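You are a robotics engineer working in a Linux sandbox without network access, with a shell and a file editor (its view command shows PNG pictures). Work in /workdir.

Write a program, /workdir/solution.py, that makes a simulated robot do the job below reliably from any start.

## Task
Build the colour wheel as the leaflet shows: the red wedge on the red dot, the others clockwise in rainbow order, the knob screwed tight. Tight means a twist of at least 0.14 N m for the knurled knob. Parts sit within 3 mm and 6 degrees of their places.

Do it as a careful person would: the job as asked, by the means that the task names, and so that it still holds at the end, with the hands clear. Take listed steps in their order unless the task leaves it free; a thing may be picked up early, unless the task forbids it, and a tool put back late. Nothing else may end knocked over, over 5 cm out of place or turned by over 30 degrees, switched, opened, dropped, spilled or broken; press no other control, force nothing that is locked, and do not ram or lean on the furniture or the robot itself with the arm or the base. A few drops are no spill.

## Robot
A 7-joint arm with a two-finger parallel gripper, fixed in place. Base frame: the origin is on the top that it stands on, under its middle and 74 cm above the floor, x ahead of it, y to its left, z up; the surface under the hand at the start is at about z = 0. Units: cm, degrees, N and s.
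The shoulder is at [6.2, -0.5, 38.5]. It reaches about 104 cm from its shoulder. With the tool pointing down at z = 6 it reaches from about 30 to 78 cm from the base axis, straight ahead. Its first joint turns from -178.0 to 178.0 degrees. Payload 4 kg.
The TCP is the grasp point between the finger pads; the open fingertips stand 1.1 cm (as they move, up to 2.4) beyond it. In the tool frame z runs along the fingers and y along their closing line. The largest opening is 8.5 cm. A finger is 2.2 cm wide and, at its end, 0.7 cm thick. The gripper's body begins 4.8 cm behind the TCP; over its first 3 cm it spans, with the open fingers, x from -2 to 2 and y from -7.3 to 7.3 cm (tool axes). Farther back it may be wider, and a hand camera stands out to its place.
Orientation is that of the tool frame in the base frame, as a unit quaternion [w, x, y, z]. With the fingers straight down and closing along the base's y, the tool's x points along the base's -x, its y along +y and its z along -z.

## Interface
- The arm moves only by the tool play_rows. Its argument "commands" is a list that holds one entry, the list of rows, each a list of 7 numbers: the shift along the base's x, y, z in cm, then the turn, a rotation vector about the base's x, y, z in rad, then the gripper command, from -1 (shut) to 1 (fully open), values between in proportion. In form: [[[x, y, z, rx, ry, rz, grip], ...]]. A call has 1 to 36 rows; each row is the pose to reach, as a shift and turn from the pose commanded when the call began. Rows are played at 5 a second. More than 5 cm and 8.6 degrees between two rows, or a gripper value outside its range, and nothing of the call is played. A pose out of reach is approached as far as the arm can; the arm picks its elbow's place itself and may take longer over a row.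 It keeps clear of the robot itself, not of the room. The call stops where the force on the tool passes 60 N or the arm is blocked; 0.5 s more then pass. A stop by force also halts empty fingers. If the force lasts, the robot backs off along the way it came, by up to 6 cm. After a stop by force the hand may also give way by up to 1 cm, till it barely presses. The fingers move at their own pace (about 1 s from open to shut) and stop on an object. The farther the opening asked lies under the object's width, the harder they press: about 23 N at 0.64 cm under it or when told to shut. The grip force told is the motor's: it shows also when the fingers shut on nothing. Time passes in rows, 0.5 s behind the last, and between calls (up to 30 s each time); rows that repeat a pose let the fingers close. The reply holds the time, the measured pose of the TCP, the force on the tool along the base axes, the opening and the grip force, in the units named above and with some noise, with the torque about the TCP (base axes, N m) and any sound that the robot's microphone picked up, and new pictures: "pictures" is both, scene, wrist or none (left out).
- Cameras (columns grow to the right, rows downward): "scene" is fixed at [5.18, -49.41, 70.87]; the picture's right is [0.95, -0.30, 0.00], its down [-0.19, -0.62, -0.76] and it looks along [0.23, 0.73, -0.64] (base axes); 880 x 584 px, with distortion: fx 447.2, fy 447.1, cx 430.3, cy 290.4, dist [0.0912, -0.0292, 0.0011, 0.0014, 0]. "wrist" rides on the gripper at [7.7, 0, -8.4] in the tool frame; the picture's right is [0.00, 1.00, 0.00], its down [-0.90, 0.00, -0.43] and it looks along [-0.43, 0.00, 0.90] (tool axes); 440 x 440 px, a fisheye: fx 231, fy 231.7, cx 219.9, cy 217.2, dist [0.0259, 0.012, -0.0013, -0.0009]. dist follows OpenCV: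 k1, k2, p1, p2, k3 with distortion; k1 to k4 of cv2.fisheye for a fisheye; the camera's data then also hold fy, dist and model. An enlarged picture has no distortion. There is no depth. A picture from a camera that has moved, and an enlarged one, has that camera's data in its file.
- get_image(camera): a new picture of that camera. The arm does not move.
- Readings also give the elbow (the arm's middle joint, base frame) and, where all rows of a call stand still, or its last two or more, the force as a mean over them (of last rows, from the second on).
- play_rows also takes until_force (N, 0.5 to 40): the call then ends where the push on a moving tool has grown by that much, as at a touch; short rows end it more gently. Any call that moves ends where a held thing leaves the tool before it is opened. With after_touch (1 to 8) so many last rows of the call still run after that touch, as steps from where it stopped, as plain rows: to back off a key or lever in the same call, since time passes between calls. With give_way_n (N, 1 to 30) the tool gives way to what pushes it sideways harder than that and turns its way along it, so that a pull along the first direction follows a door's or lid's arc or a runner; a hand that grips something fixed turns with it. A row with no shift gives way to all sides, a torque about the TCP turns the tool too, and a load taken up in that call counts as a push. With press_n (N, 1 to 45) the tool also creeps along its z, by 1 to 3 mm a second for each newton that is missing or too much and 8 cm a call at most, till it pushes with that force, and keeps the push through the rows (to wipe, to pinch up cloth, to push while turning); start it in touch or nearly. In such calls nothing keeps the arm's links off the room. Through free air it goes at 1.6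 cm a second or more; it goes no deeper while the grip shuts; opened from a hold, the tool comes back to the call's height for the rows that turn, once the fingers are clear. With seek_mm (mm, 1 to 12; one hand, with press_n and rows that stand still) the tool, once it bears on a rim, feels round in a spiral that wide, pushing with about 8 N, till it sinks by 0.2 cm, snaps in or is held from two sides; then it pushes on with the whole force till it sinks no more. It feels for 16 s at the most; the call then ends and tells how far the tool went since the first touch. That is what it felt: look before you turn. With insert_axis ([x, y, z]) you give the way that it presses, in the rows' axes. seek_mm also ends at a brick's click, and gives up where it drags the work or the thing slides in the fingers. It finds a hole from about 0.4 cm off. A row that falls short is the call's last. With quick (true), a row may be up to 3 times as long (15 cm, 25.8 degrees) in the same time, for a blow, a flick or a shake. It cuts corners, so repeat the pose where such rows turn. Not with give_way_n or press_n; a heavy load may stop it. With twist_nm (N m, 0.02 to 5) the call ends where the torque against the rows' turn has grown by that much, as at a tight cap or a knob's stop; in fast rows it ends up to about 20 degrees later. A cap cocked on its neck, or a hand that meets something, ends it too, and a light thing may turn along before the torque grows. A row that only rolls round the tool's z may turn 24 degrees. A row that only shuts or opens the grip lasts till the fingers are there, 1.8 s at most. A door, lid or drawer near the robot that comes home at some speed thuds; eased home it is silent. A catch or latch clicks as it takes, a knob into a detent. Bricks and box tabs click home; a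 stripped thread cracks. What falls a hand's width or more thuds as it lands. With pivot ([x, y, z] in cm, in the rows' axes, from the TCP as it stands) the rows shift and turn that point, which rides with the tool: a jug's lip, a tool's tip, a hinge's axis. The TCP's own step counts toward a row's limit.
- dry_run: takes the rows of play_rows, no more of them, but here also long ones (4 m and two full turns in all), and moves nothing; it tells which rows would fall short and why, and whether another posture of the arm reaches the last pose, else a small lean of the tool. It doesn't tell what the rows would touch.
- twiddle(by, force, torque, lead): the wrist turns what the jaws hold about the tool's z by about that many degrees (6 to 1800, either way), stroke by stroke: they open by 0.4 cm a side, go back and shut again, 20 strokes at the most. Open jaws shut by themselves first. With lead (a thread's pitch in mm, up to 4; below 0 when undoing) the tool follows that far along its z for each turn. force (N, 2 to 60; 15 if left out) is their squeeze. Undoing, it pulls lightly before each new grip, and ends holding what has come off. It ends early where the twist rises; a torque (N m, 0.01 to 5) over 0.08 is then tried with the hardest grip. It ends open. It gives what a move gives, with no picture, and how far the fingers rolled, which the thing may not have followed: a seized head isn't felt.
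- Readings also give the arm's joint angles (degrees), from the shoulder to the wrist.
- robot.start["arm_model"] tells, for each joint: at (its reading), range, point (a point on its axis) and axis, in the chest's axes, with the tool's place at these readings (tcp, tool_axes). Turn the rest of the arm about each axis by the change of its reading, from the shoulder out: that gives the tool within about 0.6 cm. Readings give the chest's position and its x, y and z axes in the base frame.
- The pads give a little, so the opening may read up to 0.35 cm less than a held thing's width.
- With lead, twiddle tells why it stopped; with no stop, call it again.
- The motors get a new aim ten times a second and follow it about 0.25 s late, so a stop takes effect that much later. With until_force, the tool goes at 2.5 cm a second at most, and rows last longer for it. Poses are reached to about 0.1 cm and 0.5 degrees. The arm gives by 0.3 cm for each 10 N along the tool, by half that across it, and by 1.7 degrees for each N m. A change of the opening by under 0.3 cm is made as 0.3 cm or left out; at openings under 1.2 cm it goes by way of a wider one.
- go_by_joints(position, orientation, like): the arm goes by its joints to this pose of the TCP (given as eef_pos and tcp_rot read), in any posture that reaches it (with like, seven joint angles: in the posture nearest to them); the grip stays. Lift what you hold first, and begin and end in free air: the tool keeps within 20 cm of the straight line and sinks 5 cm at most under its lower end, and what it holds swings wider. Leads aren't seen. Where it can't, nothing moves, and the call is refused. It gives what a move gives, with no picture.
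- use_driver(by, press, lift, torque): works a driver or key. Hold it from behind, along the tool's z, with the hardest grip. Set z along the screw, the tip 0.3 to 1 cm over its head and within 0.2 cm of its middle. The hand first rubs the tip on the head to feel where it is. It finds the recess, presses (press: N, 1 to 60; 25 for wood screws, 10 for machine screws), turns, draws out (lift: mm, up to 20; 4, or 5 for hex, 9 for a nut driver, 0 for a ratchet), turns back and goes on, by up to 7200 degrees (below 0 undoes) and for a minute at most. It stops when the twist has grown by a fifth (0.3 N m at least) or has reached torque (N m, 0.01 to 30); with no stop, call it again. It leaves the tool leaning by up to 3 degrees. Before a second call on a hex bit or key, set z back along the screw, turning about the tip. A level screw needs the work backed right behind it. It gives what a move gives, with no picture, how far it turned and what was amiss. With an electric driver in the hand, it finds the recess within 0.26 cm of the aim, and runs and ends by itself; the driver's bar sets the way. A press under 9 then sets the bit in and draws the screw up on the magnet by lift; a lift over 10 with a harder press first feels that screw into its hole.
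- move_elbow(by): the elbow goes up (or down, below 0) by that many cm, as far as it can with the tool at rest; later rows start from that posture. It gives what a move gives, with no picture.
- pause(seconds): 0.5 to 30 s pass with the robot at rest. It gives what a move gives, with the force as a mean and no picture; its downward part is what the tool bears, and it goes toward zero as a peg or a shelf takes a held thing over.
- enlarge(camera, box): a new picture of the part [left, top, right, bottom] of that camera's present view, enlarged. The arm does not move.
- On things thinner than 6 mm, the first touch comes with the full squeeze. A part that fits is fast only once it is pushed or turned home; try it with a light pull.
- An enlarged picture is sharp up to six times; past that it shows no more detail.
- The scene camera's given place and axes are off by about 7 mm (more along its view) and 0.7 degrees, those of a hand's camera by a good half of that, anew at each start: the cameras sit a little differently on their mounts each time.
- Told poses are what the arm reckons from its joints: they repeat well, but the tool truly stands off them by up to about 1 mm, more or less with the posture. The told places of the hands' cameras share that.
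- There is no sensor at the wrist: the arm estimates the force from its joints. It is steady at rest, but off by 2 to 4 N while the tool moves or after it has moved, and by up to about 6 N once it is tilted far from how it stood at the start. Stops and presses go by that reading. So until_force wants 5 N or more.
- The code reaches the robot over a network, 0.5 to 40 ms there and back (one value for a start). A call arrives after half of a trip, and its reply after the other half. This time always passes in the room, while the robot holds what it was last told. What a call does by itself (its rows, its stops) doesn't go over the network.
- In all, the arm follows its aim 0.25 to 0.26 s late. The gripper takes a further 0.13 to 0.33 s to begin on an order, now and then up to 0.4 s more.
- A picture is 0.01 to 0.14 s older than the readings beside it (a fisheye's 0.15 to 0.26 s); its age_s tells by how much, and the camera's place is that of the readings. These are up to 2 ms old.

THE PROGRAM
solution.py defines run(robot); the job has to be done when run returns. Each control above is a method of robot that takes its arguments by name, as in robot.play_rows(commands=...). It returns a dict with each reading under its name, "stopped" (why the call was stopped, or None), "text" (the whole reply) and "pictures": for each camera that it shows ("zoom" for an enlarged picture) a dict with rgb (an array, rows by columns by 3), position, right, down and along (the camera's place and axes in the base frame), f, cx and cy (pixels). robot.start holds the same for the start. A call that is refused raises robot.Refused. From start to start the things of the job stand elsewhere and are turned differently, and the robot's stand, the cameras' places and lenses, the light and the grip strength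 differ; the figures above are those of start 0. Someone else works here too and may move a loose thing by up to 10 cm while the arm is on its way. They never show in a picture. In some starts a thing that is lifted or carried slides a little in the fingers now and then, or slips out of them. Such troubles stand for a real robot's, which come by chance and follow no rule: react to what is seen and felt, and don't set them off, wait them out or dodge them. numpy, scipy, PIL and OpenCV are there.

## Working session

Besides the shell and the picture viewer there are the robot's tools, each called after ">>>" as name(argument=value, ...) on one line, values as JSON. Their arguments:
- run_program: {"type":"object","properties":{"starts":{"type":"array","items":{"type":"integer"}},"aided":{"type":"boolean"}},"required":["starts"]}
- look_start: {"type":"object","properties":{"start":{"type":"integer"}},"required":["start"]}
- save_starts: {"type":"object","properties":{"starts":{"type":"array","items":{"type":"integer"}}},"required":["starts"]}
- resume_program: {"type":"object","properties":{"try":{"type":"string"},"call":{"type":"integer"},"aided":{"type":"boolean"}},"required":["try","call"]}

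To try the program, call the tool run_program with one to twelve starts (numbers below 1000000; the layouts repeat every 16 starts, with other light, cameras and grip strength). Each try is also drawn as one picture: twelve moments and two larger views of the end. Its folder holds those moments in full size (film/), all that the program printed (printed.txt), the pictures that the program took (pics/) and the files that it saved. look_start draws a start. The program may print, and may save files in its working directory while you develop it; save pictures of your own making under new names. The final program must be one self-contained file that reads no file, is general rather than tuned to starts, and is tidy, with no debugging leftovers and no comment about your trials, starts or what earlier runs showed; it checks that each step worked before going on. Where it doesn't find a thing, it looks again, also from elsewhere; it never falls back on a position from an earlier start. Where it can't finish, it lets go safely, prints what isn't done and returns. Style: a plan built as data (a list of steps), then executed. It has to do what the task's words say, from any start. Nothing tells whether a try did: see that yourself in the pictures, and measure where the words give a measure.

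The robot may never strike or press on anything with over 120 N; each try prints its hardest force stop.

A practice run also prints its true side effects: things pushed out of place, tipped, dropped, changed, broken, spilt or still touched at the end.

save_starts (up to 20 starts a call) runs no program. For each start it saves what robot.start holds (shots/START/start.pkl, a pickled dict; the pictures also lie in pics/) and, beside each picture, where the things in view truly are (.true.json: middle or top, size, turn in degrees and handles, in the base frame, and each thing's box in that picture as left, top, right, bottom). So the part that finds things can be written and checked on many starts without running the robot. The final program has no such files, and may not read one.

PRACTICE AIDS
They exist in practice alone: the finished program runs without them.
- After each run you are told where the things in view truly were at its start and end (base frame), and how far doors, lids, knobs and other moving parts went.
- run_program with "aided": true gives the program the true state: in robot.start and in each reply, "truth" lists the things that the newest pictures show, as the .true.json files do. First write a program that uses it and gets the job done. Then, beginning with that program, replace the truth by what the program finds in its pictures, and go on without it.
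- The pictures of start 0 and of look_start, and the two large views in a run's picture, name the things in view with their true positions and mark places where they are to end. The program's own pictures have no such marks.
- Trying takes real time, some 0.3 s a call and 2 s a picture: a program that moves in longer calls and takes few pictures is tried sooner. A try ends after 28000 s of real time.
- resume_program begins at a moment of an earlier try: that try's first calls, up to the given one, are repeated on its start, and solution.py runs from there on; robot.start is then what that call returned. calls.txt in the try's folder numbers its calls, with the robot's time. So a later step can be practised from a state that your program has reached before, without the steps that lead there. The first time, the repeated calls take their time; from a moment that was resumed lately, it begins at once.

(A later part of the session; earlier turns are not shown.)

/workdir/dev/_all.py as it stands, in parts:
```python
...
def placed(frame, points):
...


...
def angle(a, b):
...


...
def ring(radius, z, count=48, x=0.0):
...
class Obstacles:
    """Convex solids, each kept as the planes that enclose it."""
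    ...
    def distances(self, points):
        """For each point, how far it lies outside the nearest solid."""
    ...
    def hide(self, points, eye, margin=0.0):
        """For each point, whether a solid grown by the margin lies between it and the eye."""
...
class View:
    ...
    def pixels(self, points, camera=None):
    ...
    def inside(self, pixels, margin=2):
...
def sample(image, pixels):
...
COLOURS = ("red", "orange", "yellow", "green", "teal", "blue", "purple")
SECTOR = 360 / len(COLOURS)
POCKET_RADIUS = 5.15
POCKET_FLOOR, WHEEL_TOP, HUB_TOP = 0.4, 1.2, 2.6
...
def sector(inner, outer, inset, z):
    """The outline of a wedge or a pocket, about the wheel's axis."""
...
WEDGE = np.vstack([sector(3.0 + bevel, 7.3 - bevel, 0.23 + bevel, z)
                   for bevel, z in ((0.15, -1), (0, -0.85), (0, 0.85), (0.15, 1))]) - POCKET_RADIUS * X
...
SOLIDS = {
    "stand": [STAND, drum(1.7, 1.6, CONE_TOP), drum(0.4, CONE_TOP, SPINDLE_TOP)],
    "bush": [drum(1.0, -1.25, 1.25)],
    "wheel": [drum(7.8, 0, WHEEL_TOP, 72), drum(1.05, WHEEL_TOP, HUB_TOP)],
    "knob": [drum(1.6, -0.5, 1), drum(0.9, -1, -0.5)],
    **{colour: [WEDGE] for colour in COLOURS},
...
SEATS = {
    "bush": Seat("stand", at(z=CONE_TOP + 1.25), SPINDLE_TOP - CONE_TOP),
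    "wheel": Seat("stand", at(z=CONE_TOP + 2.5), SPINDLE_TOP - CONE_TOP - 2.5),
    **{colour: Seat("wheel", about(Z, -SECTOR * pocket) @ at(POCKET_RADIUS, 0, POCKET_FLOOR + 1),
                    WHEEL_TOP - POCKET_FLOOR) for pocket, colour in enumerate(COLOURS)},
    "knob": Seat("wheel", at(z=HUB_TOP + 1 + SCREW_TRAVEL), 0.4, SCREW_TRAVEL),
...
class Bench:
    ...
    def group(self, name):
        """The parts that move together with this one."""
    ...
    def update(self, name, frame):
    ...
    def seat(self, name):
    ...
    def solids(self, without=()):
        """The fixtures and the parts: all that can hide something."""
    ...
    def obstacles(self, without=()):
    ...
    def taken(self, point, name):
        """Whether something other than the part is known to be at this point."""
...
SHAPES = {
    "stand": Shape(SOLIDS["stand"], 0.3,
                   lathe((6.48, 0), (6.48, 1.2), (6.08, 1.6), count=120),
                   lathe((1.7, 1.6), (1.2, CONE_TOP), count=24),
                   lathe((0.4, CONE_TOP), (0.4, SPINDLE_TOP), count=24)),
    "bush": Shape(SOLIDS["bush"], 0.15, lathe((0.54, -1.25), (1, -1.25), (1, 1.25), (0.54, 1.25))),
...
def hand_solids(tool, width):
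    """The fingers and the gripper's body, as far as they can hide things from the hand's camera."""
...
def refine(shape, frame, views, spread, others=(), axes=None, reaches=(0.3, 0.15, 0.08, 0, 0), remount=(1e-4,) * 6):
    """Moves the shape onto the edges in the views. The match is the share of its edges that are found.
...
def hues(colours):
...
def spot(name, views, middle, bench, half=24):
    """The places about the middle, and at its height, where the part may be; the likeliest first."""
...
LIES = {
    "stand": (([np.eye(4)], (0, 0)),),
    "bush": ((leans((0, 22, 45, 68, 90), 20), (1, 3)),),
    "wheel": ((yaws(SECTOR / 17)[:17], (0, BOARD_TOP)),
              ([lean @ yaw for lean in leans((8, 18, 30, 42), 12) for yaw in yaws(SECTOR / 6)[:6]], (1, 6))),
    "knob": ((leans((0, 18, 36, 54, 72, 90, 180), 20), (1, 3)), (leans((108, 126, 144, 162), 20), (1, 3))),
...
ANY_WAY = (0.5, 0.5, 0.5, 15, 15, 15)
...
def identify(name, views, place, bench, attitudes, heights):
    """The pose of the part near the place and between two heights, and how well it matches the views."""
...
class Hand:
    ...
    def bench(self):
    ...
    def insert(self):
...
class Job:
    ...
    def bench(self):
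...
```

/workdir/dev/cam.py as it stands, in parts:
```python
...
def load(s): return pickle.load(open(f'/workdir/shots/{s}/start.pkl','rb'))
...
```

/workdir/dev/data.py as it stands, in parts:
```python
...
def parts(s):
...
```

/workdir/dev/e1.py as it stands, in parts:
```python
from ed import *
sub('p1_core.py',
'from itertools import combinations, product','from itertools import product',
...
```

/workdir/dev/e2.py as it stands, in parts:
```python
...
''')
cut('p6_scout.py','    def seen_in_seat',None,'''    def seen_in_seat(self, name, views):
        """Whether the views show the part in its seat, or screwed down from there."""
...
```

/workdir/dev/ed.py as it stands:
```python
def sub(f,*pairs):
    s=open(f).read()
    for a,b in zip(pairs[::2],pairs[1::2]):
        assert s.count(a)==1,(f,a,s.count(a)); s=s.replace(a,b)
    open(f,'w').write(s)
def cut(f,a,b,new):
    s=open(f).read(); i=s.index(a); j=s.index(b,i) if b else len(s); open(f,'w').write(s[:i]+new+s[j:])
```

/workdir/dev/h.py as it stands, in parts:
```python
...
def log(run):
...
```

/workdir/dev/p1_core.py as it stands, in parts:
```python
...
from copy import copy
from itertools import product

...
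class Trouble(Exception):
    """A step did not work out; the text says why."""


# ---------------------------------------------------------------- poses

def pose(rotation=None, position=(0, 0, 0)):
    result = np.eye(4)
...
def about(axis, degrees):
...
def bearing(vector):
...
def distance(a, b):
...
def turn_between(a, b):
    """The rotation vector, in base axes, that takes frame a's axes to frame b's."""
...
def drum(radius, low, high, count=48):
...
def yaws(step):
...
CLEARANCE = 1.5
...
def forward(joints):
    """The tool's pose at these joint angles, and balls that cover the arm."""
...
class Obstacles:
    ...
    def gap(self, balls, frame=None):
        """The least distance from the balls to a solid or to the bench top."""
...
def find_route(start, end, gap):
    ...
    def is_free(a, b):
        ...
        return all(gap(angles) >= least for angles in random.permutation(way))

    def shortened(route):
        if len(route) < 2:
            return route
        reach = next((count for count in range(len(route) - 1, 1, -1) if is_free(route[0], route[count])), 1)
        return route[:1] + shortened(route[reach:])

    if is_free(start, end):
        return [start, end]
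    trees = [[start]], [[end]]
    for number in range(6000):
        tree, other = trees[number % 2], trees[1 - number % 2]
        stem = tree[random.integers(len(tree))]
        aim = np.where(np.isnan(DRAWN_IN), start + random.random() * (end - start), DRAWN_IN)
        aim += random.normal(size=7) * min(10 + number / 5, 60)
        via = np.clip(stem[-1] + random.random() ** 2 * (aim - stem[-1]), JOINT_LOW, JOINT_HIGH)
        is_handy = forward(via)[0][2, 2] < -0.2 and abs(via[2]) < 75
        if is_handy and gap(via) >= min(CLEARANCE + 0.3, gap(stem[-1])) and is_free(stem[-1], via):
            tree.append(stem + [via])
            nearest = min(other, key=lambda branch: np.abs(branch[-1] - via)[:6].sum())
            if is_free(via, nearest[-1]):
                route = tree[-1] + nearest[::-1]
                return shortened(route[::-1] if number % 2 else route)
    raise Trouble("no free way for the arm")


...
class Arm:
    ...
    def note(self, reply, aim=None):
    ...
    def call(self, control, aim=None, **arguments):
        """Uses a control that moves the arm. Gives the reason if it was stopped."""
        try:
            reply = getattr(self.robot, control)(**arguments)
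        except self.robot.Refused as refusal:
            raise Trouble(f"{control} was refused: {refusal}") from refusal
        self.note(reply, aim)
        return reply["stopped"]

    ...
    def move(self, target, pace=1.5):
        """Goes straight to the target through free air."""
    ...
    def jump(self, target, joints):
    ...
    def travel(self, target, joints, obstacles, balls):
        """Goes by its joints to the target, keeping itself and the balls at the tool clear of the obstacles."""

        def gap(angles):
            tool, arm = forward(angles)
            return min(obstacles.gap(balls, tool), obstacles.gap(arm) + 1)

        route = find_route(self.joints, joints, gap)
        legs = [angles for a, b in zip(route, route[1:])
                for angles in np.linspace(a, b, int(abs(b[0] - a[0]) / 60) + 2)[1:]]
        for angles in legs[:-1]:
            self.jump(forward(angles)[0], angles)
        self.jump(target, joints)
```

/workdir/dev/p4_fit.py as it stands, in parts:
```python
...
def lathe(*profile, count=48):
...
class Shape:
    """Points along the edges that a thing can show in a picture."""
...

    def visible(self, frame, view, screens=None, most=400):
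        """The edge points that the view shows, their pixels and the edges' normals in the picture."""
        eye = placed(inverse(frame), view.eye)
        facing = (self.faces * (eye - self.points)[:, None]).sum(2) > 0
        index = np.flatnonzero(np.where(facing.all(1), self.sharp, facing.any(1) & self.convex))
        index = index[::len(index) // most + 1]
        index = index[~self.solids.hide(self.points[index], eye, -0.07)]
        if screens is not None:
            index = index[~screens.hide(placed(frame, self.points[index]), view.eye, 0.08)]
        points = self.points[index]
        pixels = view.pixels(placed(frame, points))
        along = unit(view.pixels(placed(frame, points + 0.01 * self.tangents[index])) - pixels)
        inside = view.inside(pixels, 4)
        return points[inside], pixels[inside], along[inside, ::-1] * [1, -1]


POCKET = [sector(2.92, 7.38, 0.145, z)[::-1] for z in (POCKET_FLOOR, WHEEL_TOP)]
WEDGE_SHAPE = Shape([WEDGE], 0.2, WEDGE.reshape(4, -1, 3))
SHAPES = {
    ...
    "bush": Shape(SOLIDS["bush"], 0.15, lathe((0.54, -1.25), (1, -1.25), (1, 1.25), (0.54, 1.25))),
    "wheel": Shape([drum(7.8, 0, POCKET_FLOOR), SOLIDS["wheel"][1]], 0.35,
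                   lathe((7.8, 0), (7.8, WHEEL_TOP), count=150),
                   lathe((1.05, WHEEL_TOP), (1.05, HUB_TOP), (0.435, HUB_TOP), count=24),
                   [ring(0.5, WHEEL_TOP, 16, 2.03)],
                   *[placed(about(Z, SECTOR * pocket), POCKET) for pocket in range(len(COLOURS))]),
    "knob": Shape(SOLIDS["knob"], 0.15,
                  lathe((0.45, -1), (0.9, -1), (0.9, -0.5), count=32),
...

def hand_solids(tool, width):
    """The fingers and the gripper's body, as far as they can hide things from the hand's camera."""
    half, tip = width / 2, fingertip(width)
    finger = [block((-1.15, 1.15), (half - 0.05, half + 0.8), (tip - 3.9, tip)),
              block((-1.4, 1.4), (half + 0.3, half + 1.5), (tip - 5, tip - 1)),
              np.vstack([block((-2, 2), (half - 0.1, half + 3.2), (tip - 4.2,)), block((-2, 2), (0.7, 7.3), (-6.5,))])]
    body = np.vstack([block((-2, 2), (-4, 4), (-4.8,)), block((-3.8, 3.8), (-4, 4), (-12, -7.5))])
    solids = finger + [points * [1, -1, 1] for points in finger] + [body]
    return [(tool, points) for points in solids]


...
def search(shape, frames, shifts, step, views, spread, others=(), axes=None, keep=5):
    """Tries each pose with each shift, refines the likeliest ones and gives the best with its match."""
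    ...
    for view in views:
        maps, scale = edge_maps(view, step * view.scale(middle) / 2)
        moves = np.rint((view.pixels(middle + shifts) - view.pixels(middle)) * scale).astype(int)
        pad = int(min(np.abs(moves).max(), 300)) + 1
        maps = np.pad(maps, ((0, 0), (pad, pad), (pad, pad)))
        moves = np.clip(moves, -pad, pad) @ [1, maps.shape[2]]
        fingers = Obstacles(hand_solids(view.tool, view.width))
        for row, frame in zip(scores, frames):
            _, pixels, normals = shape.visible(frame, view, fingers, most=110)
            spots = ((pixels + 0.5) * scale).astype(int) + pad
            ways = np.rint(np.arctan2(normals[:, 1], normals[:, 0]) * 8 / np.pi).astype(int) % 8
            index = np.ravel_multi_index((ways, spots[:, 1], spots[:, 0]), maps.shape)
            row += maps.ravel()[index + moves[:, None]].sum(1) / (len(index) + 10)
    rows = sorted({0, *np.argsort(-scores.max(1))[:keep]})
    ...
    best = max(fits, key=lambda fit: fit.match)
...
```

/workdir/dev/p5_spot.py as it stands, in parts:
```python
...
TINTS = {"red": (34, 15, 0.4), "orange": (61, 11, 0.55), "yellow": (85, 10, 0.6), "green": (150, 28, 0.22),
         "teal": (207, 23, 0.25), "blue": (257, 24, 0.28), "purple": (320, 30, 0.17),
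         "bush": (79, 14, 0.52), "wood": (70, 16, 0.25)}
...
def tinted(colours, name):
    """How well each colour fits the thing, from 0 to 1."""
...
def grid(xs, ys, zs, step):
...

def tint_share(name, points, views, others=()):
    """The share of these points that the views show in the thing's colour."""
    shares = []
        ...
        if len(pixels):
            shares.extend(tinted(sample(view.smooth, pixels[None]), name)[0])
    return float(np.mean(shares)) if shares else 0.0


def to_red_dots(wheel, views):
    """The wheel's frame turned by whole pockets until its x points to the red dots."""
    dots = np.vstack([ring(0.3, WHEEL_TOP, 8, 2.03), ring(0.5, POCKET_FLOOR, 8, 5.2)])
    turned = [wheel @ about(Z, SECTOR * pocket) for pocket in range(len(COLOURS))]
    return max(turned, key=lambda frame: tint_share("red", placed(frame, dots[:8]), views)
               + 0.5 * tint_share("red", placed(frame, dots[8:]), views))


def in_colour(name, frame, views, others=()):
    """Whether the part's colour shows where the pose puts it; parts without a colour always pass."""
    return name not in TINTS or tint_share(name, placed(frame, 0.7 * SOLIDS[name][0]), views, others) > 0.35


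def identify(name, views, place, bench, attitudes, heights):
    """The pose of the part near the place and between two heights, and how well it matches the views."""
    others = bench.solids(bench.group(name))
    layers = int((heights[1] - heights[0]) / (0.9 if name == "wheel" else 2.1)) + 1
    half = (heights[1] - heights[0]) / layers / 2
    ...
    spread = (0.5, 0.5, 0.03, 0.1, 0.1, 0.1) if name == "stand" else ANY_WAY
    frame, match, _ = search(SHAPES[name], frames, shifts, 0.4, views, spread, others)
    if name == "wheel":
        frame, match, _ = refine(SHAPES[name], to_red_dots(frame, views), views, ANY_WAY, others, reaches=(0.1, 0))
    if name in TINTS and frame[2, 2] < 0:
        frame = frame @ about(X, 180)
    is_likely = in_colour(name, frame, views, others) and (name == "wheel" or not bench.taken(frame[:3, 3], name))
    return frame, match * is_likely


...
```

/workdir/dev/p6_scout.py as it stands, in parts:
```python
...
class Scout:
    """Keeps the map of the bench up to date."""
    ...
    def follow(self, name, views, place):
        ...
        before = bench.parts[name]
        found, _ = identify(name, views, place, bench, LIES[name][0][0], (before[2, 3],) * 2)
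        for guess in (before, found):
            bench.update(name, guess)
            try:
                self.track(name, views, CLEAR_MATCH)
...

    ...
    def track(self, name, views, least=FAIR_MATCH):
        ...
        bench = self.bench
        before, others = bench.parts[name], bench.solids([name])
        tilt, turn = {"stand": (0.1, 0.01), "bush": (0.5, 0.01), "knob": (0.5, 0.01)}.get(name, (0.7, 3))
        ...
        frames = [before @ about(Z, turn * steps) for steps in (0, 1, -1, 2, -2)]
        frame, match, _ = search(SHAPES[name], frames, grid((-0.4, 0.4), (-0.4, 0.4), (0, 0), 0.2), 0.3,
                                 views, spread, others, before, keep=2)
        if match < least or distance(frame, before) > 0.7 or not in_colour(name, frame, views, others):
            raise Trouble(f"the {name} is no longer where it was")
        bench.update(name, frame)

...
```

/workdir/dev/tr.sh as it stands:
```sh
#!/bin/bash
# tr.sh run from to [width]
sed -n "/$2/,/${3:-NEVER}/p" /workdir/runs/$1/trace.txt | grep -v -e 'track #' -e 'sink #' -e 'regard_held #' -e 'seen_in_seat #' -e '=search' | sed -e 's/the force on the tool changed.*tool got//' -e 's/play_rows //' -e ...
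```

View /workdir/pics/m.png

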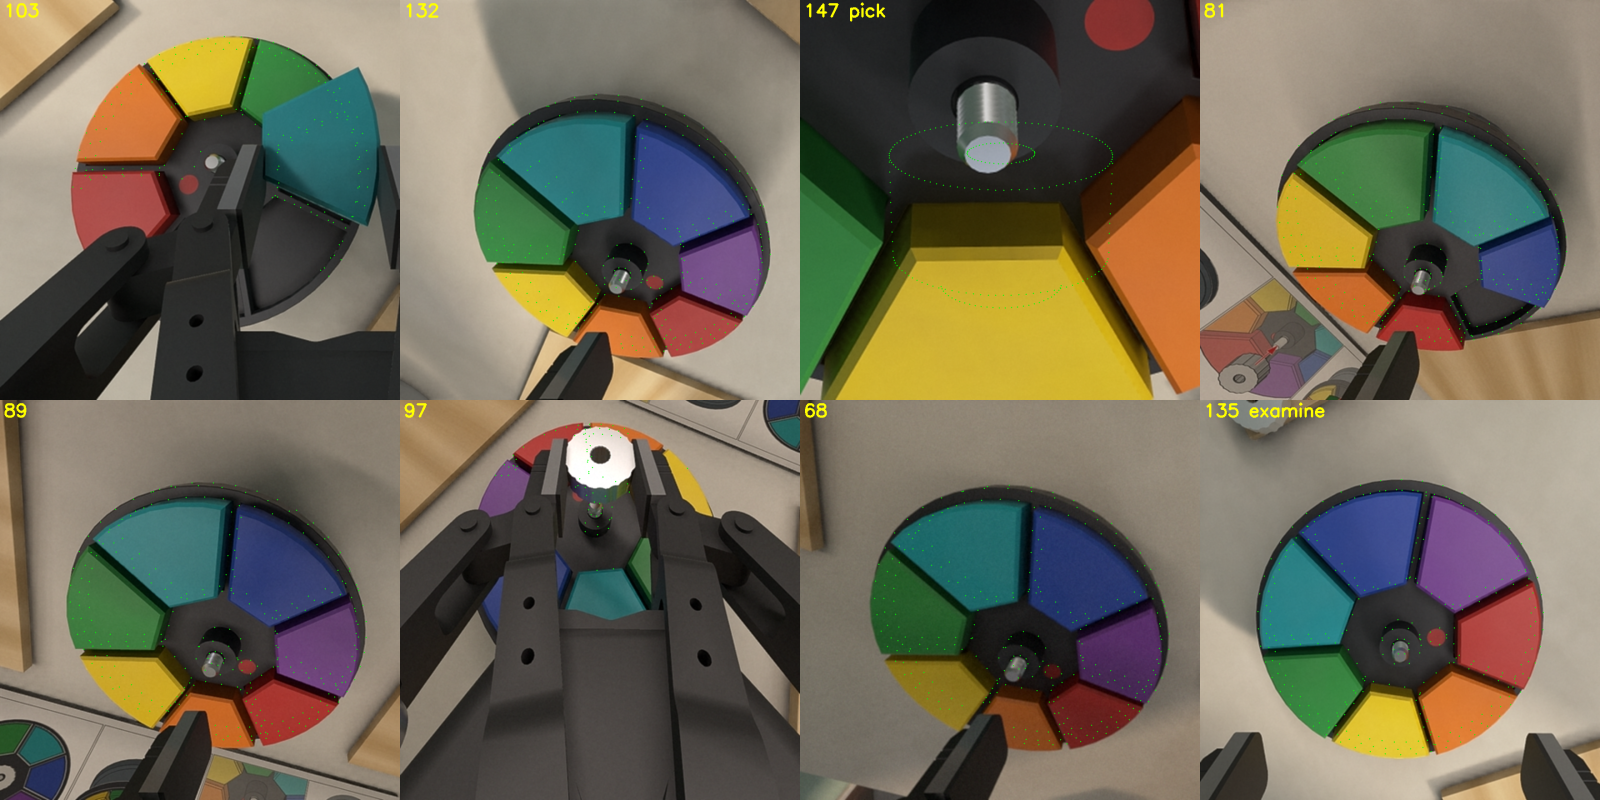

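```bash
cd /workdir/dev; ./tr.sh 020_start13 'STEP put the bush' 'STEP put the wheel' 170 | head -44; echo; ./tr.sh 020_start0 '=sink False' '=pick' 170 | head -12;  ./tr.sh 020_start0 'STEP put the knob' '=pick' 150 | head -24
```

```text
    66  STEP put the bush on the spindle #27
    66  examine #27 bush [19.1  80.52  2.45]
    85   =identify bush v[13, 14] m0.79 [19.09 80.42  2.6 ] t0.3 y-0.5 err[0.09 0.02 0.1 ] T0 dy0.0 
    85  =choose_grasp bush goals12 z4.3 c2.1+0.6 w2.0 o3.8 pitch21 roll0 tilt21 q[79. 63.  0. 53. -6. 44. 14.] 
    85  pick #31 bush
    91   =track [19.09 80.34  2.46] t0.0 y-0.5 err[ 0.09 -0.06 -0.04] T0 dy0.0 
   106   #42 {} -> stopped in row 14: the held thing left the tool; the commanded pose is now the measured one | p [19.04 76.47 12.64] F [-0.7, 1.4, -0.9] w 0.0 q [78. 66
   106   !! the bush slipped out of the fingers
   106  recover #42 
   107  STEP put the bush on the spindle #43
   107  examine #43 stand [32.1  49.53  0.  ]
   115   =identify stand v[16, 17] m0.63 [32.09 49.55  0.02] t0.1 y0.0 err[-0.    0.04  0.07] T0 dy0.0 
   115   =track [32.09 49.55  0.04] t0.1 y0.0 err[-0.    0.04  0.09] T0 dy0.0 
   115  =seen_in_seat False err[ 15.6  -26.26   3.34] T90 dy0.0 
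   115  overlook #48 [19.04 76.47  2.2 ]
   123  =identify wheel v[18, 19] m0.57 [36.08 73.78  1.21] t0.3 y49.8 err[ 0.17 -0.03  0.01] T0 dy-0.2 
   123  =identify wheel v[18, 19] m0.13 [39.49 83.56  0.03] t1.2 y-79.4 err[ 3.58  9.79 -1.17] T0 dy-129.4 
   123  =identify wheel v[18, 19] m0.03 [ 25.03 100.15   1.1 ] t2.9 y36.3 err[-10.85  26.29  -0.1 ] T0 dy-13.7 
   123  =identify bush v[18, 19] m0.56 [16.71 75.91  0.95] t80.4 y-40.6 err[ 0.21  0.11 -0.05] T90 dy0.0 
   123  =identify knob v[18, 19] m0.43 [17.1  66.6   2.32] t84.5 y-5.4 err[-0.   -0.7   0.72] T90 dy0.0 
   123  =identify knob v[18, 19] m0.39 [18.42 75.08  2.52] t102.2 y-178.1 err[1.32 7.78 0.92] T90 dy0.0 
   123  =identify knob v[18, 19] m0.00 [16.18 76.24  1.45] t96.8 y45.1 err[-0.92  8.94 -0.15] T90 dy0.0 
   123  examine #52 bush [16.71 75.91  1.2 ]
   142   =identify bush v[20, 21] m0.73 [16.51 75.75  1.05] t89.7 y-53.6 err[ 0.01 -0.05  0.05] T90 dy0.0 
   142  =choose_grasp bush goals12 z4.3 c8.0+1.6 w2.0 o3.8 pitch70 roll0 tilt22 q[ 89.  57.   0.  66.  18.  39. 113.] 
   142  pick #56 bush
   149   =track [16.48 75.76  1.03] t90.3 y-53.7 err[-0.02 -0.04  0.03] T90 dy0.0 
   166  =pick w1.95 
   166  recover #68 
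   166   set_down #68 bush
   192  STEP put the bush on the spindle #75
   192  examine #75 stand [32.09 49.55  0.04]
   206   =identify stand v[23, 24] m0.66 [32.07 49.55  0.02] t0.1 y-0.0 err[-0.03  0.05  0.07] T0 dy0.0 
   206   =track [32.07 49.55 -0.01] t0.1 y0.0 err[-0.02  0.05  0.04] T0 dy0.0 
   206  =seen_in_seat False err[22.07 -4.35  2.99] T0 dy0.0 
   206  overlook #81 [10.07 53.79  2.2 ]
   213  =identify bush v[25, 26] m0.58 [ 9.96 53.95  0.99] t1.1 y-0.9 err[-0.04  0.05 -0.31] T0 dy0.0 
   213  =identify knob v[25, 26] m0.57 [17.05 66.82  1.32] t72.5 y33.7 err[-0.05 -0.48 -0.28] T90 dy0.0 
   213  =identify knob v[25, 26] m0.00 [26.81 35.63  1.38] t31.5 y4.8 err[  9.71 -31.67  -0.22] T90 dy0.0 
   213  =identify knob v[25, 26] m0.00 [ 9.16 54.33  0.68] t56.9 y11.9 err[ -7.94 -12.97  -0.92] T90 dy0.0 
   213  examine #85 bush [ 9.96 53.95  0.99]
   226   =identify bush v[27, 28] m0.68 [10.05 53.92  1.33] t0.2 y-5.7 err[0.05 0.02 0.03] T0 dy0.0 
   226  =choose_grasp bush goals12 z4.3 c0.0+0.6 w2.0 o3.8 pitch0 roll0 tilt0 q[86. 47.  0. 85.  0. 48. 89.] 
   226  pick #89 bush

   599  =sink False short[-0.97 -0.03 -0.4 ] 
   602  recover #275 
   602   set_down #275 orange
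   612    #278 {uf6} -> stopped in row 14:  | p [50.07 -0.87  3.09] F [2.0, -1.3, 0.6] w 4.32 q [ -1.  53.   1. 108.  -2.  19. -51.]  {}
   618  STEP put the orange wedge in its pocket #281
   618  examine #281 wheel [49.04 17.48  5.63]
   625   =identify wheel v[71, 72] m0.63 [48.43 17.46  5.54] t0.0 y-66.8 err[-0.07  0.06  0.04] T0 dy0.2 
   625   =track [48.43 17.46  5.55] t0.0 y-66.8 err[-0.07  0.06  0.05] T0 dy0.2 
   625  =seen_in_seat False err[-4.1  13.82  5.95] T0 dy26.8 
   625  overlook #286 [50.05 -0.83  2.2 ]
   632  =identify orange v[73, 74] m0.65 [50.1  -0.97  1.19] t1.1 y-145.0 err[ 0.   -0.07  0.19] T0 dy-0.0 
   632  =identify green v[73, 74] m0.55 [38.31  5.89  1.76] t25.6 y-95.7 err[ 0.01 -0.01 -0.14] T25 dy4.3 
  1236  STEP put the knob on the spindle #583
  1236  examine #583 knob [55.86 22.27  2.83]
  1246   =identify knob v[141, 142] m0.27 [54.49 20.87  3.09] t71.8 y-31.6 err[-2.01 -7.93  0.89] T0 dy0.0 
  1246   =identify knob v[141, 142] m0.21 [54.31 23.02  3.54] t107.5 y-61.9 err[-2.19 -5.78  1.34] T0 dy0.0 
  1246  overlook #587 [55.86 22.27  2.2 ]
  1253  examine #591 knob [48.26 18.57  8.35]
  1259   =identify knob v[145, 146] m0.00 [48.29 17.52  8.56] t22.9 y3.2 err[ -8.21 -11.28   6.36] T0 dy0.0 
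  1259   =identify knob v[145, 146] m0.45 [46.82 16.88  8.61] t109.6 y-125.3 err[ -9.68 -11.92   6.41] T0 dy0.0 
  1259  =choose_grasp knob goals12 z9.9 c11.0+0.7 w3.2 o5.0 pitch90 roll0 tilt20 q[22. 50.  0. 82. -1. 68. -9.] 
  1259  pick #595 knob
  1266    !! the knob is no longer where it was
  1266   !! the knob is no longer where it was
  1266  recover #598 
  1266  STEP put the knob on the spindle #598
  1266  examine #598 wheel [48.46 17.48  5.58]
  1273   =identify wheel v[148, 149] m0.29 [48.47 17.49  5.6 ] t0.4 y-64.8 err[-0.03 -0.    0.1 ] T0 dy0.2 
  1273   =track [48.47 17.48  5.56] t0.1 y-65.5 err[-0.03 -0.01  0.06] T0 dy-0.5 
  1273  =seen_in_seat False err[ -8.04 -11.31   7.71] T0 dy0.0 
  1273  overlook #603 [46.82 16.88  2.2 ]
  1279  =identify knob v[150, 151] m0.60 [56.39 28.87  2.24] t3.7 y-0.4 err[-0.11  0.07  0.04] T0 dy0.0 
  1279  =identify knob v[150, 151] m0.44 [41.67  3.64  2.85] t66.4 y-19.6 err[-14.83 -25.16   0.65] T0 dy0.0 
  1279  =identify knob v[150, 151] m0.37 [45.97 24.86  3.19] t83.6 y16.0 err[-10.53  -3.94   0.99] T0 dy0.0 
  1279  examine #607 knob [56.39 28.87  2.2 ]
  1288   =identify knob v[152, 153] m0.70 [56.48 28.82  2.26] t0.5 y-2.6 err[-0.02  0.02  0.06] T0 dy0.0 
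```

```bash
cd /workdir/dev; cat > t25.py <<'E'
# all knob candidates in stored views -> knobs.pkl
from h import *
out=[]
for run in [f'020_start{s}' for s in (0,1,2,3,5,8,11,13)]:
    V=log(run); i=0
    while i<len(V)-1:
        a,b=V[i],V[i+1]
        if a.tag==b.tag=='overlook' and 'knob' not in a.bench.fitted and 'knob' in a.l['truth']:
            t=np.array(a.l['truth']['knob']['centre']); ax=lambda v:v.eye+v.camera[:3,2]*(2.2-v.eye[2])/v.camera[2,2]
            mid=ax(a); bn=a.bench
            pl=spot('knob',[a,b],mid,bn)[:3]
            for p in pl:
                f,m=identify('knob',[a,b],p,bn,*LIES['knob'][0])
                if m>.28: out.append((run,i,f,m,np.linalg.norm(f[:3,3]-t)))
            i+=2
        elif a.tag==b.tag=='examine' and 'knob' in V[min(i+2,len(V)-1)].bench.parts and not np.allclose(V[min(i+2,len(V)-1)].bench.parts['knob'],a.bench.parts.get('knob',np.eye(4))) and 'knob' not in a.bench.fitted:
            f=V[i+2].bench.parts['knob']; t=np.array(a.l['truth']['knob']['centre'])
            m=refine(SHAPES['knob'],f,[a,b],ANY_WAY,a.bench.solids(['knob']),reaches=(0,)).match
            out.append((run,i,f,m,np.linalg.norm(f[:3,3]-t))); i+=2
        else: i+=1
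pickle.dump(out,open('knobs.pkl','wb')); print(len(out))
E
time python3 t25.py
```

```text
152
real	3m59.313s
user	7m10.446s
sys	0m1.325s
```

```bash
cd /workdir/dev; cat > t26.py <<'E'
from h import *
K=pickle.load(open('knobs.pkl','rb')); L={}
PTS=np.vstack([ring(r,z,16) for r,z in((1.3,1),(.8,1),(1.5,.6),(1.5,-.1),(1.25,-.5))])
rows=[]
for run,i,f,m,e in K:
    if run not in L: L={run:log(run)}
    vs=L[run][i:i+2]; b=vs[0].bench
    C=[];G=[]
    for v in vs:
        P=placed(f,PTS); hid=Obstacles([*hand_solids(v.tool,v.width),*b.solids(['knob'])]).hide(P,v.eye,.1); px=v.pixels(P[~hid]); px=px[v.inside(px)]
        if len(px): C.append(sample(v.smooth,px[None])[0]); G.append(np.percentile(v.smooth.mean(2),70))
    if not C: continue
    sat=np.concatenate([hues(c)[1] for c in C]); rel=np.concatenate([c.mean(1)/g for c,g in zip(C,G)])
    P=placed(f,np.vstack(SOLIDS['knob'])); ob=b.obstacles(['knob']); d=np.minimum(ob.distances(P),P[:,2]).min()
    rows.append((e<1.2,vs[0].tag[:2],run[9:],i,m,angle(f[:3,2],Z),np.mean(sat>.22),np.median(sat),np.median(rel),np.mean(rel<.5),d))
for ok in (True,False):
    print('TRUE' if ok else 'FALSE')
    for r in rows:
        if r[0]==ok and (ok or r[4]>.36): print(*r[1:4],' '.join(f'{x:5.2f}' for x in r[4:]))
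E
python3 t26.py | pr -2 -t -w 150
```

```text
TRUE									   ex 0 145  0.43 109.65  0.27	0.05  0.47  0.63 -0.01
ov 0 11	 0.67  0.14  0.06  0.03	 1.31  0.01 -0.06			   ov 0 150  0.44 66.44	 0.68  0.36  0.87  0.00	 0.52
ov 0 51	 0.54  0.49  0.03  0.05	 0.83  0.01 -0.03			   ov 0 150  0.36 82.35	 0.00  0.07  0.69  0.00 -0.66
ov 0 58	 0.48  2.84  0.07  0.05	 0.73  0.00 -0.08			   ov 1 1  0.40 25.62  0.00  0.06  0.44	 0.62 -0.20
ov 0 106  0.68	1.25  0.00  0.01  1.63	0.00 -0.24			   ov 1 1  0.38 73.92  0.20  0.12  0.89	 0.01 -0.55
ov 0 143  0.66	6.22  0.00  0.02  0.98	0.00 -0.13			   ov 1 11  0.39 78.10	0.23  0.11  0.40  0.79 -0.59
ov 0 150  0.61	3.01  0.01  0.04  0.81	0.00 -0.03			   ov 2 1  0.46 21.37  0.00  0.04  0.51	 0.48 -0.44
ex 0 152  0.64	0.00  0.14  0.01  1.11	0.00 -0.01			   ov 2 11  0.36 68.47	0.36  0.08  0.48  0.56 -0.82
ov 1 11	 0.58 10.14  0.06  0.04	 1.04  0.00 -0.12			   ov 2 50  0.43 41.97	0.00  0.12  0.23  1.00 -0.16
ex 1 71	 0.34  0.00  0.30  0.03	 0.91  0.03 -0.01			   ov 2 71  0.52 16.42	0.00  0.08  0.61  0.00 -0.98
ov 2 11	 0.50  6.73  0.07  0.08	 1.06  0.00  0.03			   ov 2 90  0.61 108.95	 0.00  0.05  0.41  1.00 -0.58
ov 2 50	 0.58  0.49  0.29  0.09	 0.92  0.00 -0.34			   ov 2 94  0.87 83.50	0.00  0.05  0.47  1.00 -0.41
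ov 2 90	 0.45  2.20  0.31  0.12	 0.84  0.01  0.09			   ov 3 1  0.50 25.91  0.00  0.06  0.44	 0.62  0.19
ov 2 94	 0.59 11.00  0.16  0.09	 0.89  0.00 -0.09			   ov 3 1  0.44 14.42  0.43  0.16  0.28	 0.90 -0.60
ex 2 111  0.45	0.00  0.28  0.05  0.94	0.01  0.01			   ov 3 9  0.40 82.84  0.13  0.16  0.70	 0.00 -0.92
ov 3 1	0.64  1.25  0.02  0.08	0.91  0.00  0.10			   ov 3 11  0.38 85.62	0.26  0.12  0.42  0.68 -0.59
ov 3 11	 0.47 31.65  0.00  0.05	 1.03  0.00  0.25			   ov 3 11  0.39 77.37	0.32  0.13  0.41  0.75 -0.59
ov 3 71	 0.67  0.86  0.02  0.08	 0.91  0.00 -0.12			   ov 5 1  0.43 27.39  0.00  0.08  0.39	 0.92  0.01
ex 3 73	 0.66  0.00  0.06  0.04	 0.88  0.01  0.00			   ov 5 1  0.37 61.43  0.00  0.10  0.34	 0.76 -0.27
ov 5 1	0.48 26.31  0.41  0.17	0.72  0.03 -0.15			   ov 5 11  0.42 71.09	0.94  0.35  0.91  0.06 -0.58
ov 5 11	 0.59 11.42  0.04  0.07	 0.93  0.00  0.04			   ov 5 48  0.62 70.12	0.00  0.08  0.48  0.61	0.01
ov 5 42	 0.76  0.64  0.06  0.05	 1.30  0.00 -0.46			   ov 5 50  0.52 69.10	0.00  0.07  0.33  0.85 -0.25
ov 5 46	 0.62  0.30  0.15  0.06	 0.82  0.01  0.04			   ov 5 56  0.45 30.01	0.00  0.07  0.25  1.00 -0.73
ov 5 50	 0.67  1.13  0.07  0.05	 1.15  0.01 -0.07			   ov 5 63  0.60 66.27	0.00  0.06  0.29  1.00 -0.04
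ov 5 54	 0.50  6.12  0.17  0.05	 0.86  0.00 -0.19			   ov 5 67  0.42 53.15	0.90  0.33  0.53  0.36 -0.95
ov 5 63	 0.68  3.81  0.11  0.05	 0.93  0.00  0.05			   ov 5 69  0.61 68.51	0.00  0.08  0.46  0.67 -0.77
ov 5 67	 0.64  0.65  0.17  0.06	 0.82  0.01 -0.00			   ov 5 69  0.53 69.80	0.00  0.11  0.90  0.00	0.58
ov 5 73	 0.69  1.01  0.09  0.04	 1.19  0.00  0.05			   ov 5 71  0.40 96.05	0.30  0.12  0.60  0.25 -0.32
ov 5 75	 0.59  1.59  0.15  0.04	 0.83  0.00 -0.23			   ov 5 71  0.64 57.85	0.00  0.12  0.29  1.00 -0.08
ex 5 127  0.59	0.00  0.18  0.05  0.97	0.01 -0.03			   ov 5 71  0.47 77.99	1.00  0.31  1.05  0.00 -0.32
ov 8 1	0.60  1.77  0.05  0.05	0.95  0.01 -0.42			   ov 5 75  0.59 61.19	0.00  0.10  0.26  1.00 -0.41
ov 8 8	0.61  9.44  0.07  0.03	1.03  0.00 -0.23			   ov 5 77  0.57 66.00	0.00  0.06  0.29  1.00 -0.05
ov 8 41	 0.67  0.25  0.03  0.02	 1.30  0.01  0.13			   ov 5 79  0.48 69.99	0.32  0.12  0.80  0.00 -0.56
ex 8 75	 0.68  0.00  0.11  0.01	 1.01  0.00  0.04			   ov 5 117  0.38 78.06	 0.10  0.12  0.76  0.00 -1.09
ov 11 11  0.43 51.67  0.01  0.08  1.00	0.00 -0.61			   ov 5 117  0.52 71.90	 0.00  0.06  0.33  0.98	 0.14
ex 11 73  0.53 49.61  0.09  0.08  0.91	0.01 -0.02			   ov 8 1  0.51 22.53  0.00  0.09  0.48	 0.53  0.09
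ov 13 11  0.48 92.76  0.00  0.11  0.83	0.01  0.21			   ov 8 6  0.37 61.97  0.00  0.07  0.40	 0.85 -0.08
ov 13 18  0.41 100.66  0.00  0.09  0.87	 0.00  0.24			   ov 8 8  0.45 87.84  0.08  0.03  0.46	 0.78 -0.25
ov 13 25  0.57 72.53  0.00  0.08  0.90	0.12 -0.37			   ov 8 8  0.40 56.70  0.00  0.02  0.35	 0.76 -0.28
ex 13 94  0.59 89.83  0.00  0.11  0.85	0.01  0.00			   ov 8 41  0.51 47.73	0.00  0.15  0.18  1.00 -0.27
ov 13 98  0.53 10.48  0.00  0.07  0.86	0.00 -0.36			   ov 11 1  0.41 17.68	0.00  0.06  0.45  0.74	0.18
ov 13 102  0.55	 3.89  0.00  0.06  0.86	 0.00 -0.19			   ov 11 1  0.43 67.36	0.00  0.06  0.38  0.99	1.11
ex 13 104  0.68	 0.00  0.00  0.04  0.96	 0.00 -0.00			   ov 11 9  0.41 84.41	0.84  0.37  0.92  0.00 -0.45
FALSE									   ov 11 11  0.39 79.84	 0.21  0.10  0.49  0.54 -0.82
ov 0 1	0.53 12.28  0.00  0.08	0.49  0.53 -0.24			   ov 11 11  0.41 82.41	 0.99  0.34  0.98  0.00	 0.16
ov 0 1	0.62  2.09  0.01  0.05	0.91  0.01 -0.57			   ov 13 1  0.50 17.41	0.00  0.04  0.45  0.59	0.85
ov 0 1	0.43 31.57  0.74  0.29	0.87  0.05 -1.03			   ov 13 1  0.39 51.11	0.49  0.21  0.61  0.27	0.11
ov 0 9	0.53 55.28  0.93  1.14	0.69  0.00 -0.96			   ov 13 1  0.38 72.50	0.67  0.35  0.54  0.42	0.22
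ov 0 11	 0.37 50.58  0.00  0.08	 0.59  0.24 -0.15			   ov 13 11  0.47 92.00	 0.12  0.06  0.49  0.63 -0.60
ov 0 37	 0.41 61.17  0.31  0.13	 0.86  0.00  0.09			   ov 13 11  0.40 80.87	 0.03  0.05  0.41  0.97 -0.59
ov 0 44	 0.49 99.62  0.00  0.08	 0.62  0.09 -0.73			   ov 13 18  0.42 95.52	 0.70  0.39  0.84  0.09	 0.08
ov 0 51	 0.50 64.75  0.98  0.29	 0.90  0.00 -1.43			   ov 13 18  0.52 94.15	 0.39  0.15  0.85  0.01 -0.08
ov 0 58	 0.51 72.95  0.38  0.19	 0.98  0.02 -0.61			   ov 13 62  0.54 68.95	 0.00  0.07  0.38  0.74 -0.77
ov 0 73	 0.38 73.27  0.14  0.11	 0.90  0.13  0.61			   ov 13 98  0.37 67.58	 0.76  0.34  0.90  0.00	 0.76
ov 0 73	 0.45 41.52  0.00  0.11	 0.59  0.24 -0.72			   ov 13 98  0.49 30.93	 0.00  0.14  0.69  0.01 -0.28
ov 0 143  0.46 50.12  0.41  0.12  0.93	0.00  0.51
```

```bash
cd /workdir/dev; cp p[0-9]_*.py old/; cat > e3.py <<'E'
from ed import *
sub('p1_core.py',
'from itertools import product','from functools import lru_cache\nfrom itertools import product',
'''    """A step did not work out; the text says why."""
''','''    """A step did not work out; the text says why."""


class Refusal(Trouble):
    """The robot refused a call and did not move."""
''',
'''    if is_free(start, end):
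        return [start, end]
''','''    def taut(route):
        for _, stop in product(range(40), range(1, len(route) - 1)):
            before, via, after = route[stop - 1:stop + 2]
            closer = via + random.random() * random.random(7) * ((before + after) / 2 - via)
            if gap(closer) >= min(CLEARANCE + 0.3, gap(via)) and is_free(before, closer) and is_free(closer, after):
                route[stop] = closer
        return shortened(route)

    if is_free(start, end):
        return [start, end]
''',
'return shortened(route[::-1] if number % 2 else route)','return taut(shortened(route[::-1] if number % 2 else route))',
'''            raise Trouble(f"{control} was refused: {refusal}") from refusal
        self.note(reply, aim)
''','''            raise Refusal(f"{control} was refused: {refusal}") from refusal
        if "left the tool" in (reply["stopped"] or ""):
            self.note(self.robot.pause(seconds=1))
            raise Trouble("the part slipped from the fingers")
        self.note(reply, aim)
''',
'''        for angles in legs[:-1]:
            self.jump(forward(angles)[0], angles)
        self.jump(target, joints)
''','''        while legs:
            try:
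                self.jump(forward(legs[0])[0] if legs[1:] else target, legs[0])
                legs.pop(0)
            except Refusal:
                if np.abs(legs[0] - self.joints).max() < 20:
                    raise
                legs.insert(0, (self.joints + legs[0]) / 2)
''')
sub('p4_fit.py',
'def visible(self, frame, view, screens=None, most=400):','def visible(self, frame, view, screens=None, most=600):',
'''    "wheel": Shape([drum(7.8, 0, POCKET_FLOOR), SOLIDS["wheel"][1]], 0.35,
                   lathe((7.8, 0), (7.8, WHEEL_TOP), count=150),
                   lathe((1.05, WHEEL_TOP), (1.05, HUB_TOP), (0.435, HUB_TOP), count=24),
                   [ring(0.5, WHEEL_TOP, 16, 2.03)],
                   *[placed(about(Z, SECTOR * pocket), POCKET) for pocket in range(len(COLOURS))]),
''','''    "wheel": wheel_shape(()),
''',
'''POCKET = [sector(2.92, 7.38, 0.145, z)[::-1] for z in (POCKET_FLOOR, WHEEL_TOP)]
''','''@lru_cache(maxsize=None)
def wheel_shape(colours):
    """The wheel with these wedges in their pockets."""
    pocket = [sector(2.92, 7.38, 0.145, z)[::-1] - POCKET_RADIUS * X - (POCKET_FLOOR + 1) * Z
              for z in (POCKET_FLOOR, WHEEL_TOP)]
    return Shape([drum(7.8, 0, POCKET_FLOOR), SOLIDS["wheel"][1], *[placed(SEATS[name].pose, WEDGE) for name in colours]],
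                 0.35, lathe((7.8, 0), (7.8, WHEEL_TOP), count=150),
                 lathe((1.05, WHEEL_TOP), (1.05, HUB_TOP), (0.435, HUB_TOP), count=24),
                 [ring(0.5, WHEEL_TOP, 16, 2.03)],
                 *[placed(SEATS[name].pose, WEDGE.reshape(4, -1, 3) if name in colours else pocket) for name in COLOURS])


''',
'''def hand_solids(tool, width):''','''def looks(name, bench):
    """The part's shape as it is by now, and the other solids, which may hide it."""
    wedges = tuple(colour for colour in COLOURS if name == "wheel" and colour in bench.fitted)
    return wheel_shape(wedges) if wedges else SHAPES[name], bench.solids([name, *wedges])


def hand_solids(tool, width):''',
'fingers, most=110)','fingers, most=140)')
sub('p5_spot.py',
'''def tint_share(name, points, views, others=()):''','''def steely(colours, view):
    """Whether each colour is as bright and grey as the knob."""
    return (hues(colours)[1] < 0.22) & (colours.mean(-1) > 0.62 * np.percentile(view.smooth.mean(2), 70))


def tint_share(name, points, views, others=()):''',
'''            shares.extend(tinted(sample(view.smooth, pixels[None]), name)[0])
''','''            colours = sample(view.smooth, pixels[None])[0]
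            shares.extend(steely(colours, view) if name == "knob" else tinted(colours, name))
''',
'''    """Whether the part's colour shows where the pose puts it; parts without a colour always pass."""
    return name not in TINTS or tint_share(name, placed(frame, 0.7 * SOLIDS[name][0]), views, others) > 0.35
''','''    """Whether the part's colour shows where the pose puts it; the dark parts always pass."""
    if name in ("stand", "wheel"):
        return True
    return tint_share(name, placed(frame, 0.7 * SOLIDS[name][0]), views, others) > (0.55 if name == "knob" else 0.35)
''',
'''    others = bench.solids(bench.group(name))
    layers''','''    shape, others = looks(name, bench)[0], bench.solids(bench.group(name))
    layers''',
'search(SHAPES[name], frames, shifts, 0.4, views, spread, others)','search(shape, frames, shifts, 0.4, views, spread, others)',
'refine(SHAPES[name], to_red_dots','refine(shape, to_red_dots',
'''    is_likely = in_colour(name, frame, views, others) and (name == "wheel" or not bench.taken(frame[:3, 3], name))
    return frame, match * is_likely
''','''    has_room = name == "wheel" or not bench.taken(frame[:3, 3], name)
    above_top = placed(frame, SOLIDS[name][0])[:, 2].min() > -0.7
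    return frame, match * (has_room and above_top and in_colour(name, frame, views, others))
''')
sub('p6_scout.py',
'''        found, _ = identify(name, views, place, bench, LIES[name][0][0], (before[2, 3],) * 2)
        for guess in (before, found):
            bench.update(name, guess)
''','''        for has_moved in (False, True):
            if has_moved:
                attitudes = yaws(3 if name == "wheel" else 360)
                bench.update(name, identify(name, views, place, bench, attitudes, (before[2, 3],) * 2)[0])
''',
'before, others = bench.parts[name], bench.solids([name])','before, (shape, others) = bench.parts[name], looks(name, bench)',
'''search(SHAPES[name], frames, grid((-0.4, 0.4), (-0.4, 0.4), (0, 0), 0.2), 0.3,
                                 views, spread, others, before, keep=2)
        if match < least or distance(frame, before) > 0.7 or not in_colour(name, frame, views, others):
''','''search(shape, frames, grid((-0.4, 0.4), (-0.4, 0.4), (0, 0), 0.2), 0.3,
                                 views, spread, others, before, keep=2)
        is_turned = name == "wheel" and turn_between(frame, to_red_dots(frame, views, 0.3)).round(3).any()
        if match < least or distance(frame, before) > 0.7 or is_turned or not in_colour(name, frame, views, others):
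''')
sub('p5_spot.py','''def to_red_dots(wheel, views):
    """The wheel's frame turned by whole pockets until its x points to the red dots."""
''','''def to_red_dots(wheel, views, trust=0.0):
    """The wheel's frame turned by whole pockets until its x points to the red dots; trust favours no turn."""
''','''    return max(turned, key=lambda frame: tint_share("red", placed(frame, dots[:8]), views)
               + 0.5 * tint_share("red", placed(frame, dots[8:]), views))
''','''    redness = [tint_share("red", placed(frame, dots[:8]), views) + 0.5 * tint_share("red", placed(frame, dots[8:]), views)
               for frame in turned]
    redness[0] += trust
    return turned[int(np.argmax(redness))]
''')
E
python3 e3.py; cat > t27.py <<'E'
from h import *
for run,nos in (('020_start0',[103,132]),('020_start13',[81,89,97]),('020_start11',[68]),('020_start3',range(25,78))):
    V=log(run)
    for n in nos:
        v=V[n]
        if 'wheel' not in v.bench.fitted or v.tag or v.kind if hasattr(v,'kind') else ('wheel' not in v.bench.fitted or v.tag): continue
        b=v.bench; S=Scout.__new__(Scout); S.bench=b; t=v.l['truth']['wheel']; res=[]
        if v.width>8:
            for c in COLOURS:
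                if c not in b.fitted and distance(b.parts[c],b.seat(c))<1: b.fitted.append(c)
        sh,ot=looks('wheel',b); f0=b.parts['wheel']; c=time.time()
        for shape,others in ((SHAPES['wheel'],b.solids(['wheel'])),(sh,ot)):
            f,m,_=search(shape,[f0@about(Z,3*k) for k in (0,1,-1,2,-2)],grid((-.4,.4),(-.4,.4),(0,0),.2),.3,[v],(.3,.3,.1,.7,.7,3),others,f0,keep=2)
            res.append(f"m{m:.2f} {placed(f,[0,0,1.3])-t['centre']} dy{(bearing(f[:3,0])-90-t['yaw']+180)%360-180:5.1f} t{angle(f[:3,2],Z):.1f}/{t['tilt']}")
        print(run[9:],n,len(b.fitted)-3,f'{v.width:.1f}',*res,f'{time.time()-c:.1f}s',turn_between(f,to_red_dots(f,[v],.3)).round(3).any(),sep=' | ')
E
python3 t27.py
```

```text
0 | 103 | 4 | 4.2 | m0.30 [-0.19  0.31  0.1 ] dy  5.2 t1.8/2 | m0.47 [0.09 0.07 0.  ] dy  0.4 t1.8/2 | 1.0s | False
0 | 132 | 7 | 8.5 | m0.21 [-0.39 -0.54  0.07] dy -0.9 t0.6/0 | m0.56 [-0.01 -0.05  0.13] dy  0.7 t0.2/0 | 0.9s | False
13 | 81 | 6 | 8.5 | m0.66 [-0.05 -0.06  0.04] dy -0.2 t0.1/0 | m0.56 [-0.06 -0.06  0.06] dy -0.5 t0.3/0 | 0.9s | False
13 | 89 | 7 | 8.5 | m0.72 [-0.03  0.    0.09] dy -0.2 t0.4/0 | m0.55 [-0.05  0.02  0.11] dy -0.1 t0.2/0 | 0.9s | False
13 | 97 | 7 | 3.1 | m0.13 [ 0.28 -0.35  0.1 ] dy -0.2 t0.2/0 | m0.70 [-0.18 -0.01  0.13] dy  0.0 t0.4/0 | 0.9s | False
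11 | 68 | 7 | 8.5 | m0.71 [0.05 0.06 0.06] dy -1.4 t0.8/0 | m0.43 [0.06 0.05 0.08] dy -0.2 t0.2/0 | 1.0s | False
3 | 28 | 0 | 4.3 | m0.73 [-0.03  0.01  0.08] dy -0.5 t0.1/0 | m0.73 [-0.03  0.01  0.08] dy -0.5 t0.1/0 | 0.8s | False
3 | 30 | 1 | 8.5 | m0.74 [-0.04  0.01  0.05] dy  0.3 t0.2/0 | m0.69 [-0.04  0.01  0.06] dy  0.3 t0.3/0 | 0.9s | False
3 | 34 | 1 | 4.3 | m0.62 [ 0.05 -0.02  0.04] dy  0.3 t0.1/0 | m0.57 [ 0.05 -0.02  0.06] dy  0.2 t0.0/0 | 0.8s | False
3 | 36 | 2 | 8.5 | m0.68 [-0.   -0.07  0.11] dy -0.1 t2.0/2 | m0.57 [-0.   -0.07  0.12] dy -0.1 t1.9/2 | 1.1s | False
3 | 40 | 2 | 4.3 | m0.65 [-0.03 -0.19  0.13] dy  0.4 t2.0/2 | m0.55 [-0.03 -0.21  0.15] dy  0.3 t1.7/2 | 0.7s | False
3 | 42 | 3 | 8.5 | m0.74 [-0.02 -0.1   0.12] dy -0.4 t1.9/2 | m0.58 [-0.03 -0.13  0.13] dy -0.5 t1.4/2 | 0.7s | False
3 | 46 | 3 | 4.3 | m0.68 [-0.05 -0.    0.09] dy -0.8 t2.0/2 | m0.45 [-0.05  0.01  0.13] dy -0.6 t1.6/2 | 1.0s | False
3 | 48 | 4 | 8.5 | m0.71 [-0.05 -0.02  0.13] dy  0.5 t2.0/2 | m0.51 [-0.07 -0.04  0.15] dy  0.2 t1.6/2 | 1.2s | False
3 | 52 | 4 | 4.3 | m0.60 [ 0.02 -0.04  0.14] dy  0.4 t1.6/2 | m0.51 [ 0.02 -0.05  0.1 ] dy  0.4 t2.2/2 | 0.9s | False
3 | 54 | 5 | 8.5 | m0.58 [ 0.01 -0.06  0.11] dy -0.0 t0.4/0 | m0.51 [ 0.01 -0.06  0.11] dy -0.1 t0.4/0 | 0.9s | False
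3 | 58 | 5 | 4.3 | m0.60 [-0.04 -0.04  0.11] dy -0.0 t0.2/0 | m0.51 [-0.04 -0.04  0.11] dy -0.0 t0.4/0 | 0.8s | False
3 | 60 | 6 | 8.5 | m0.65 [ 0.02 -0.05  0.13] dy -0.5 t0.3/0 | m0.53 [-0.01 -0.05  0.15] dy -0.7 t0.3/0 | 0.8s | False
3 | 64 | 6 | 4.3 | m0.59 [-0.05 -0.07  0.13] dy -0.8 t0.5/0 | m0.46 [-0.05 -0.09  0.07] dy -0.4 t0.6/0 | 0.9s | False
3 | 66 | 7 | 8.5 | m0.67 [-0.01 -0.09  0.14] dy -0.6 t0.6/0 | m0.45 [-0.04 -0.09  0.13] dy -0.5 t0.4/0 | 0.7s | False
3 | 76 | 7 | 3.2 | m0.74 [ 0.03 -0.05  0.1 ] dy -0.4 t0.3/0 | m0.48 [ 0.01 -0.05  0.13] dy -0.4 t0.2/0 | 0.7s | False
```

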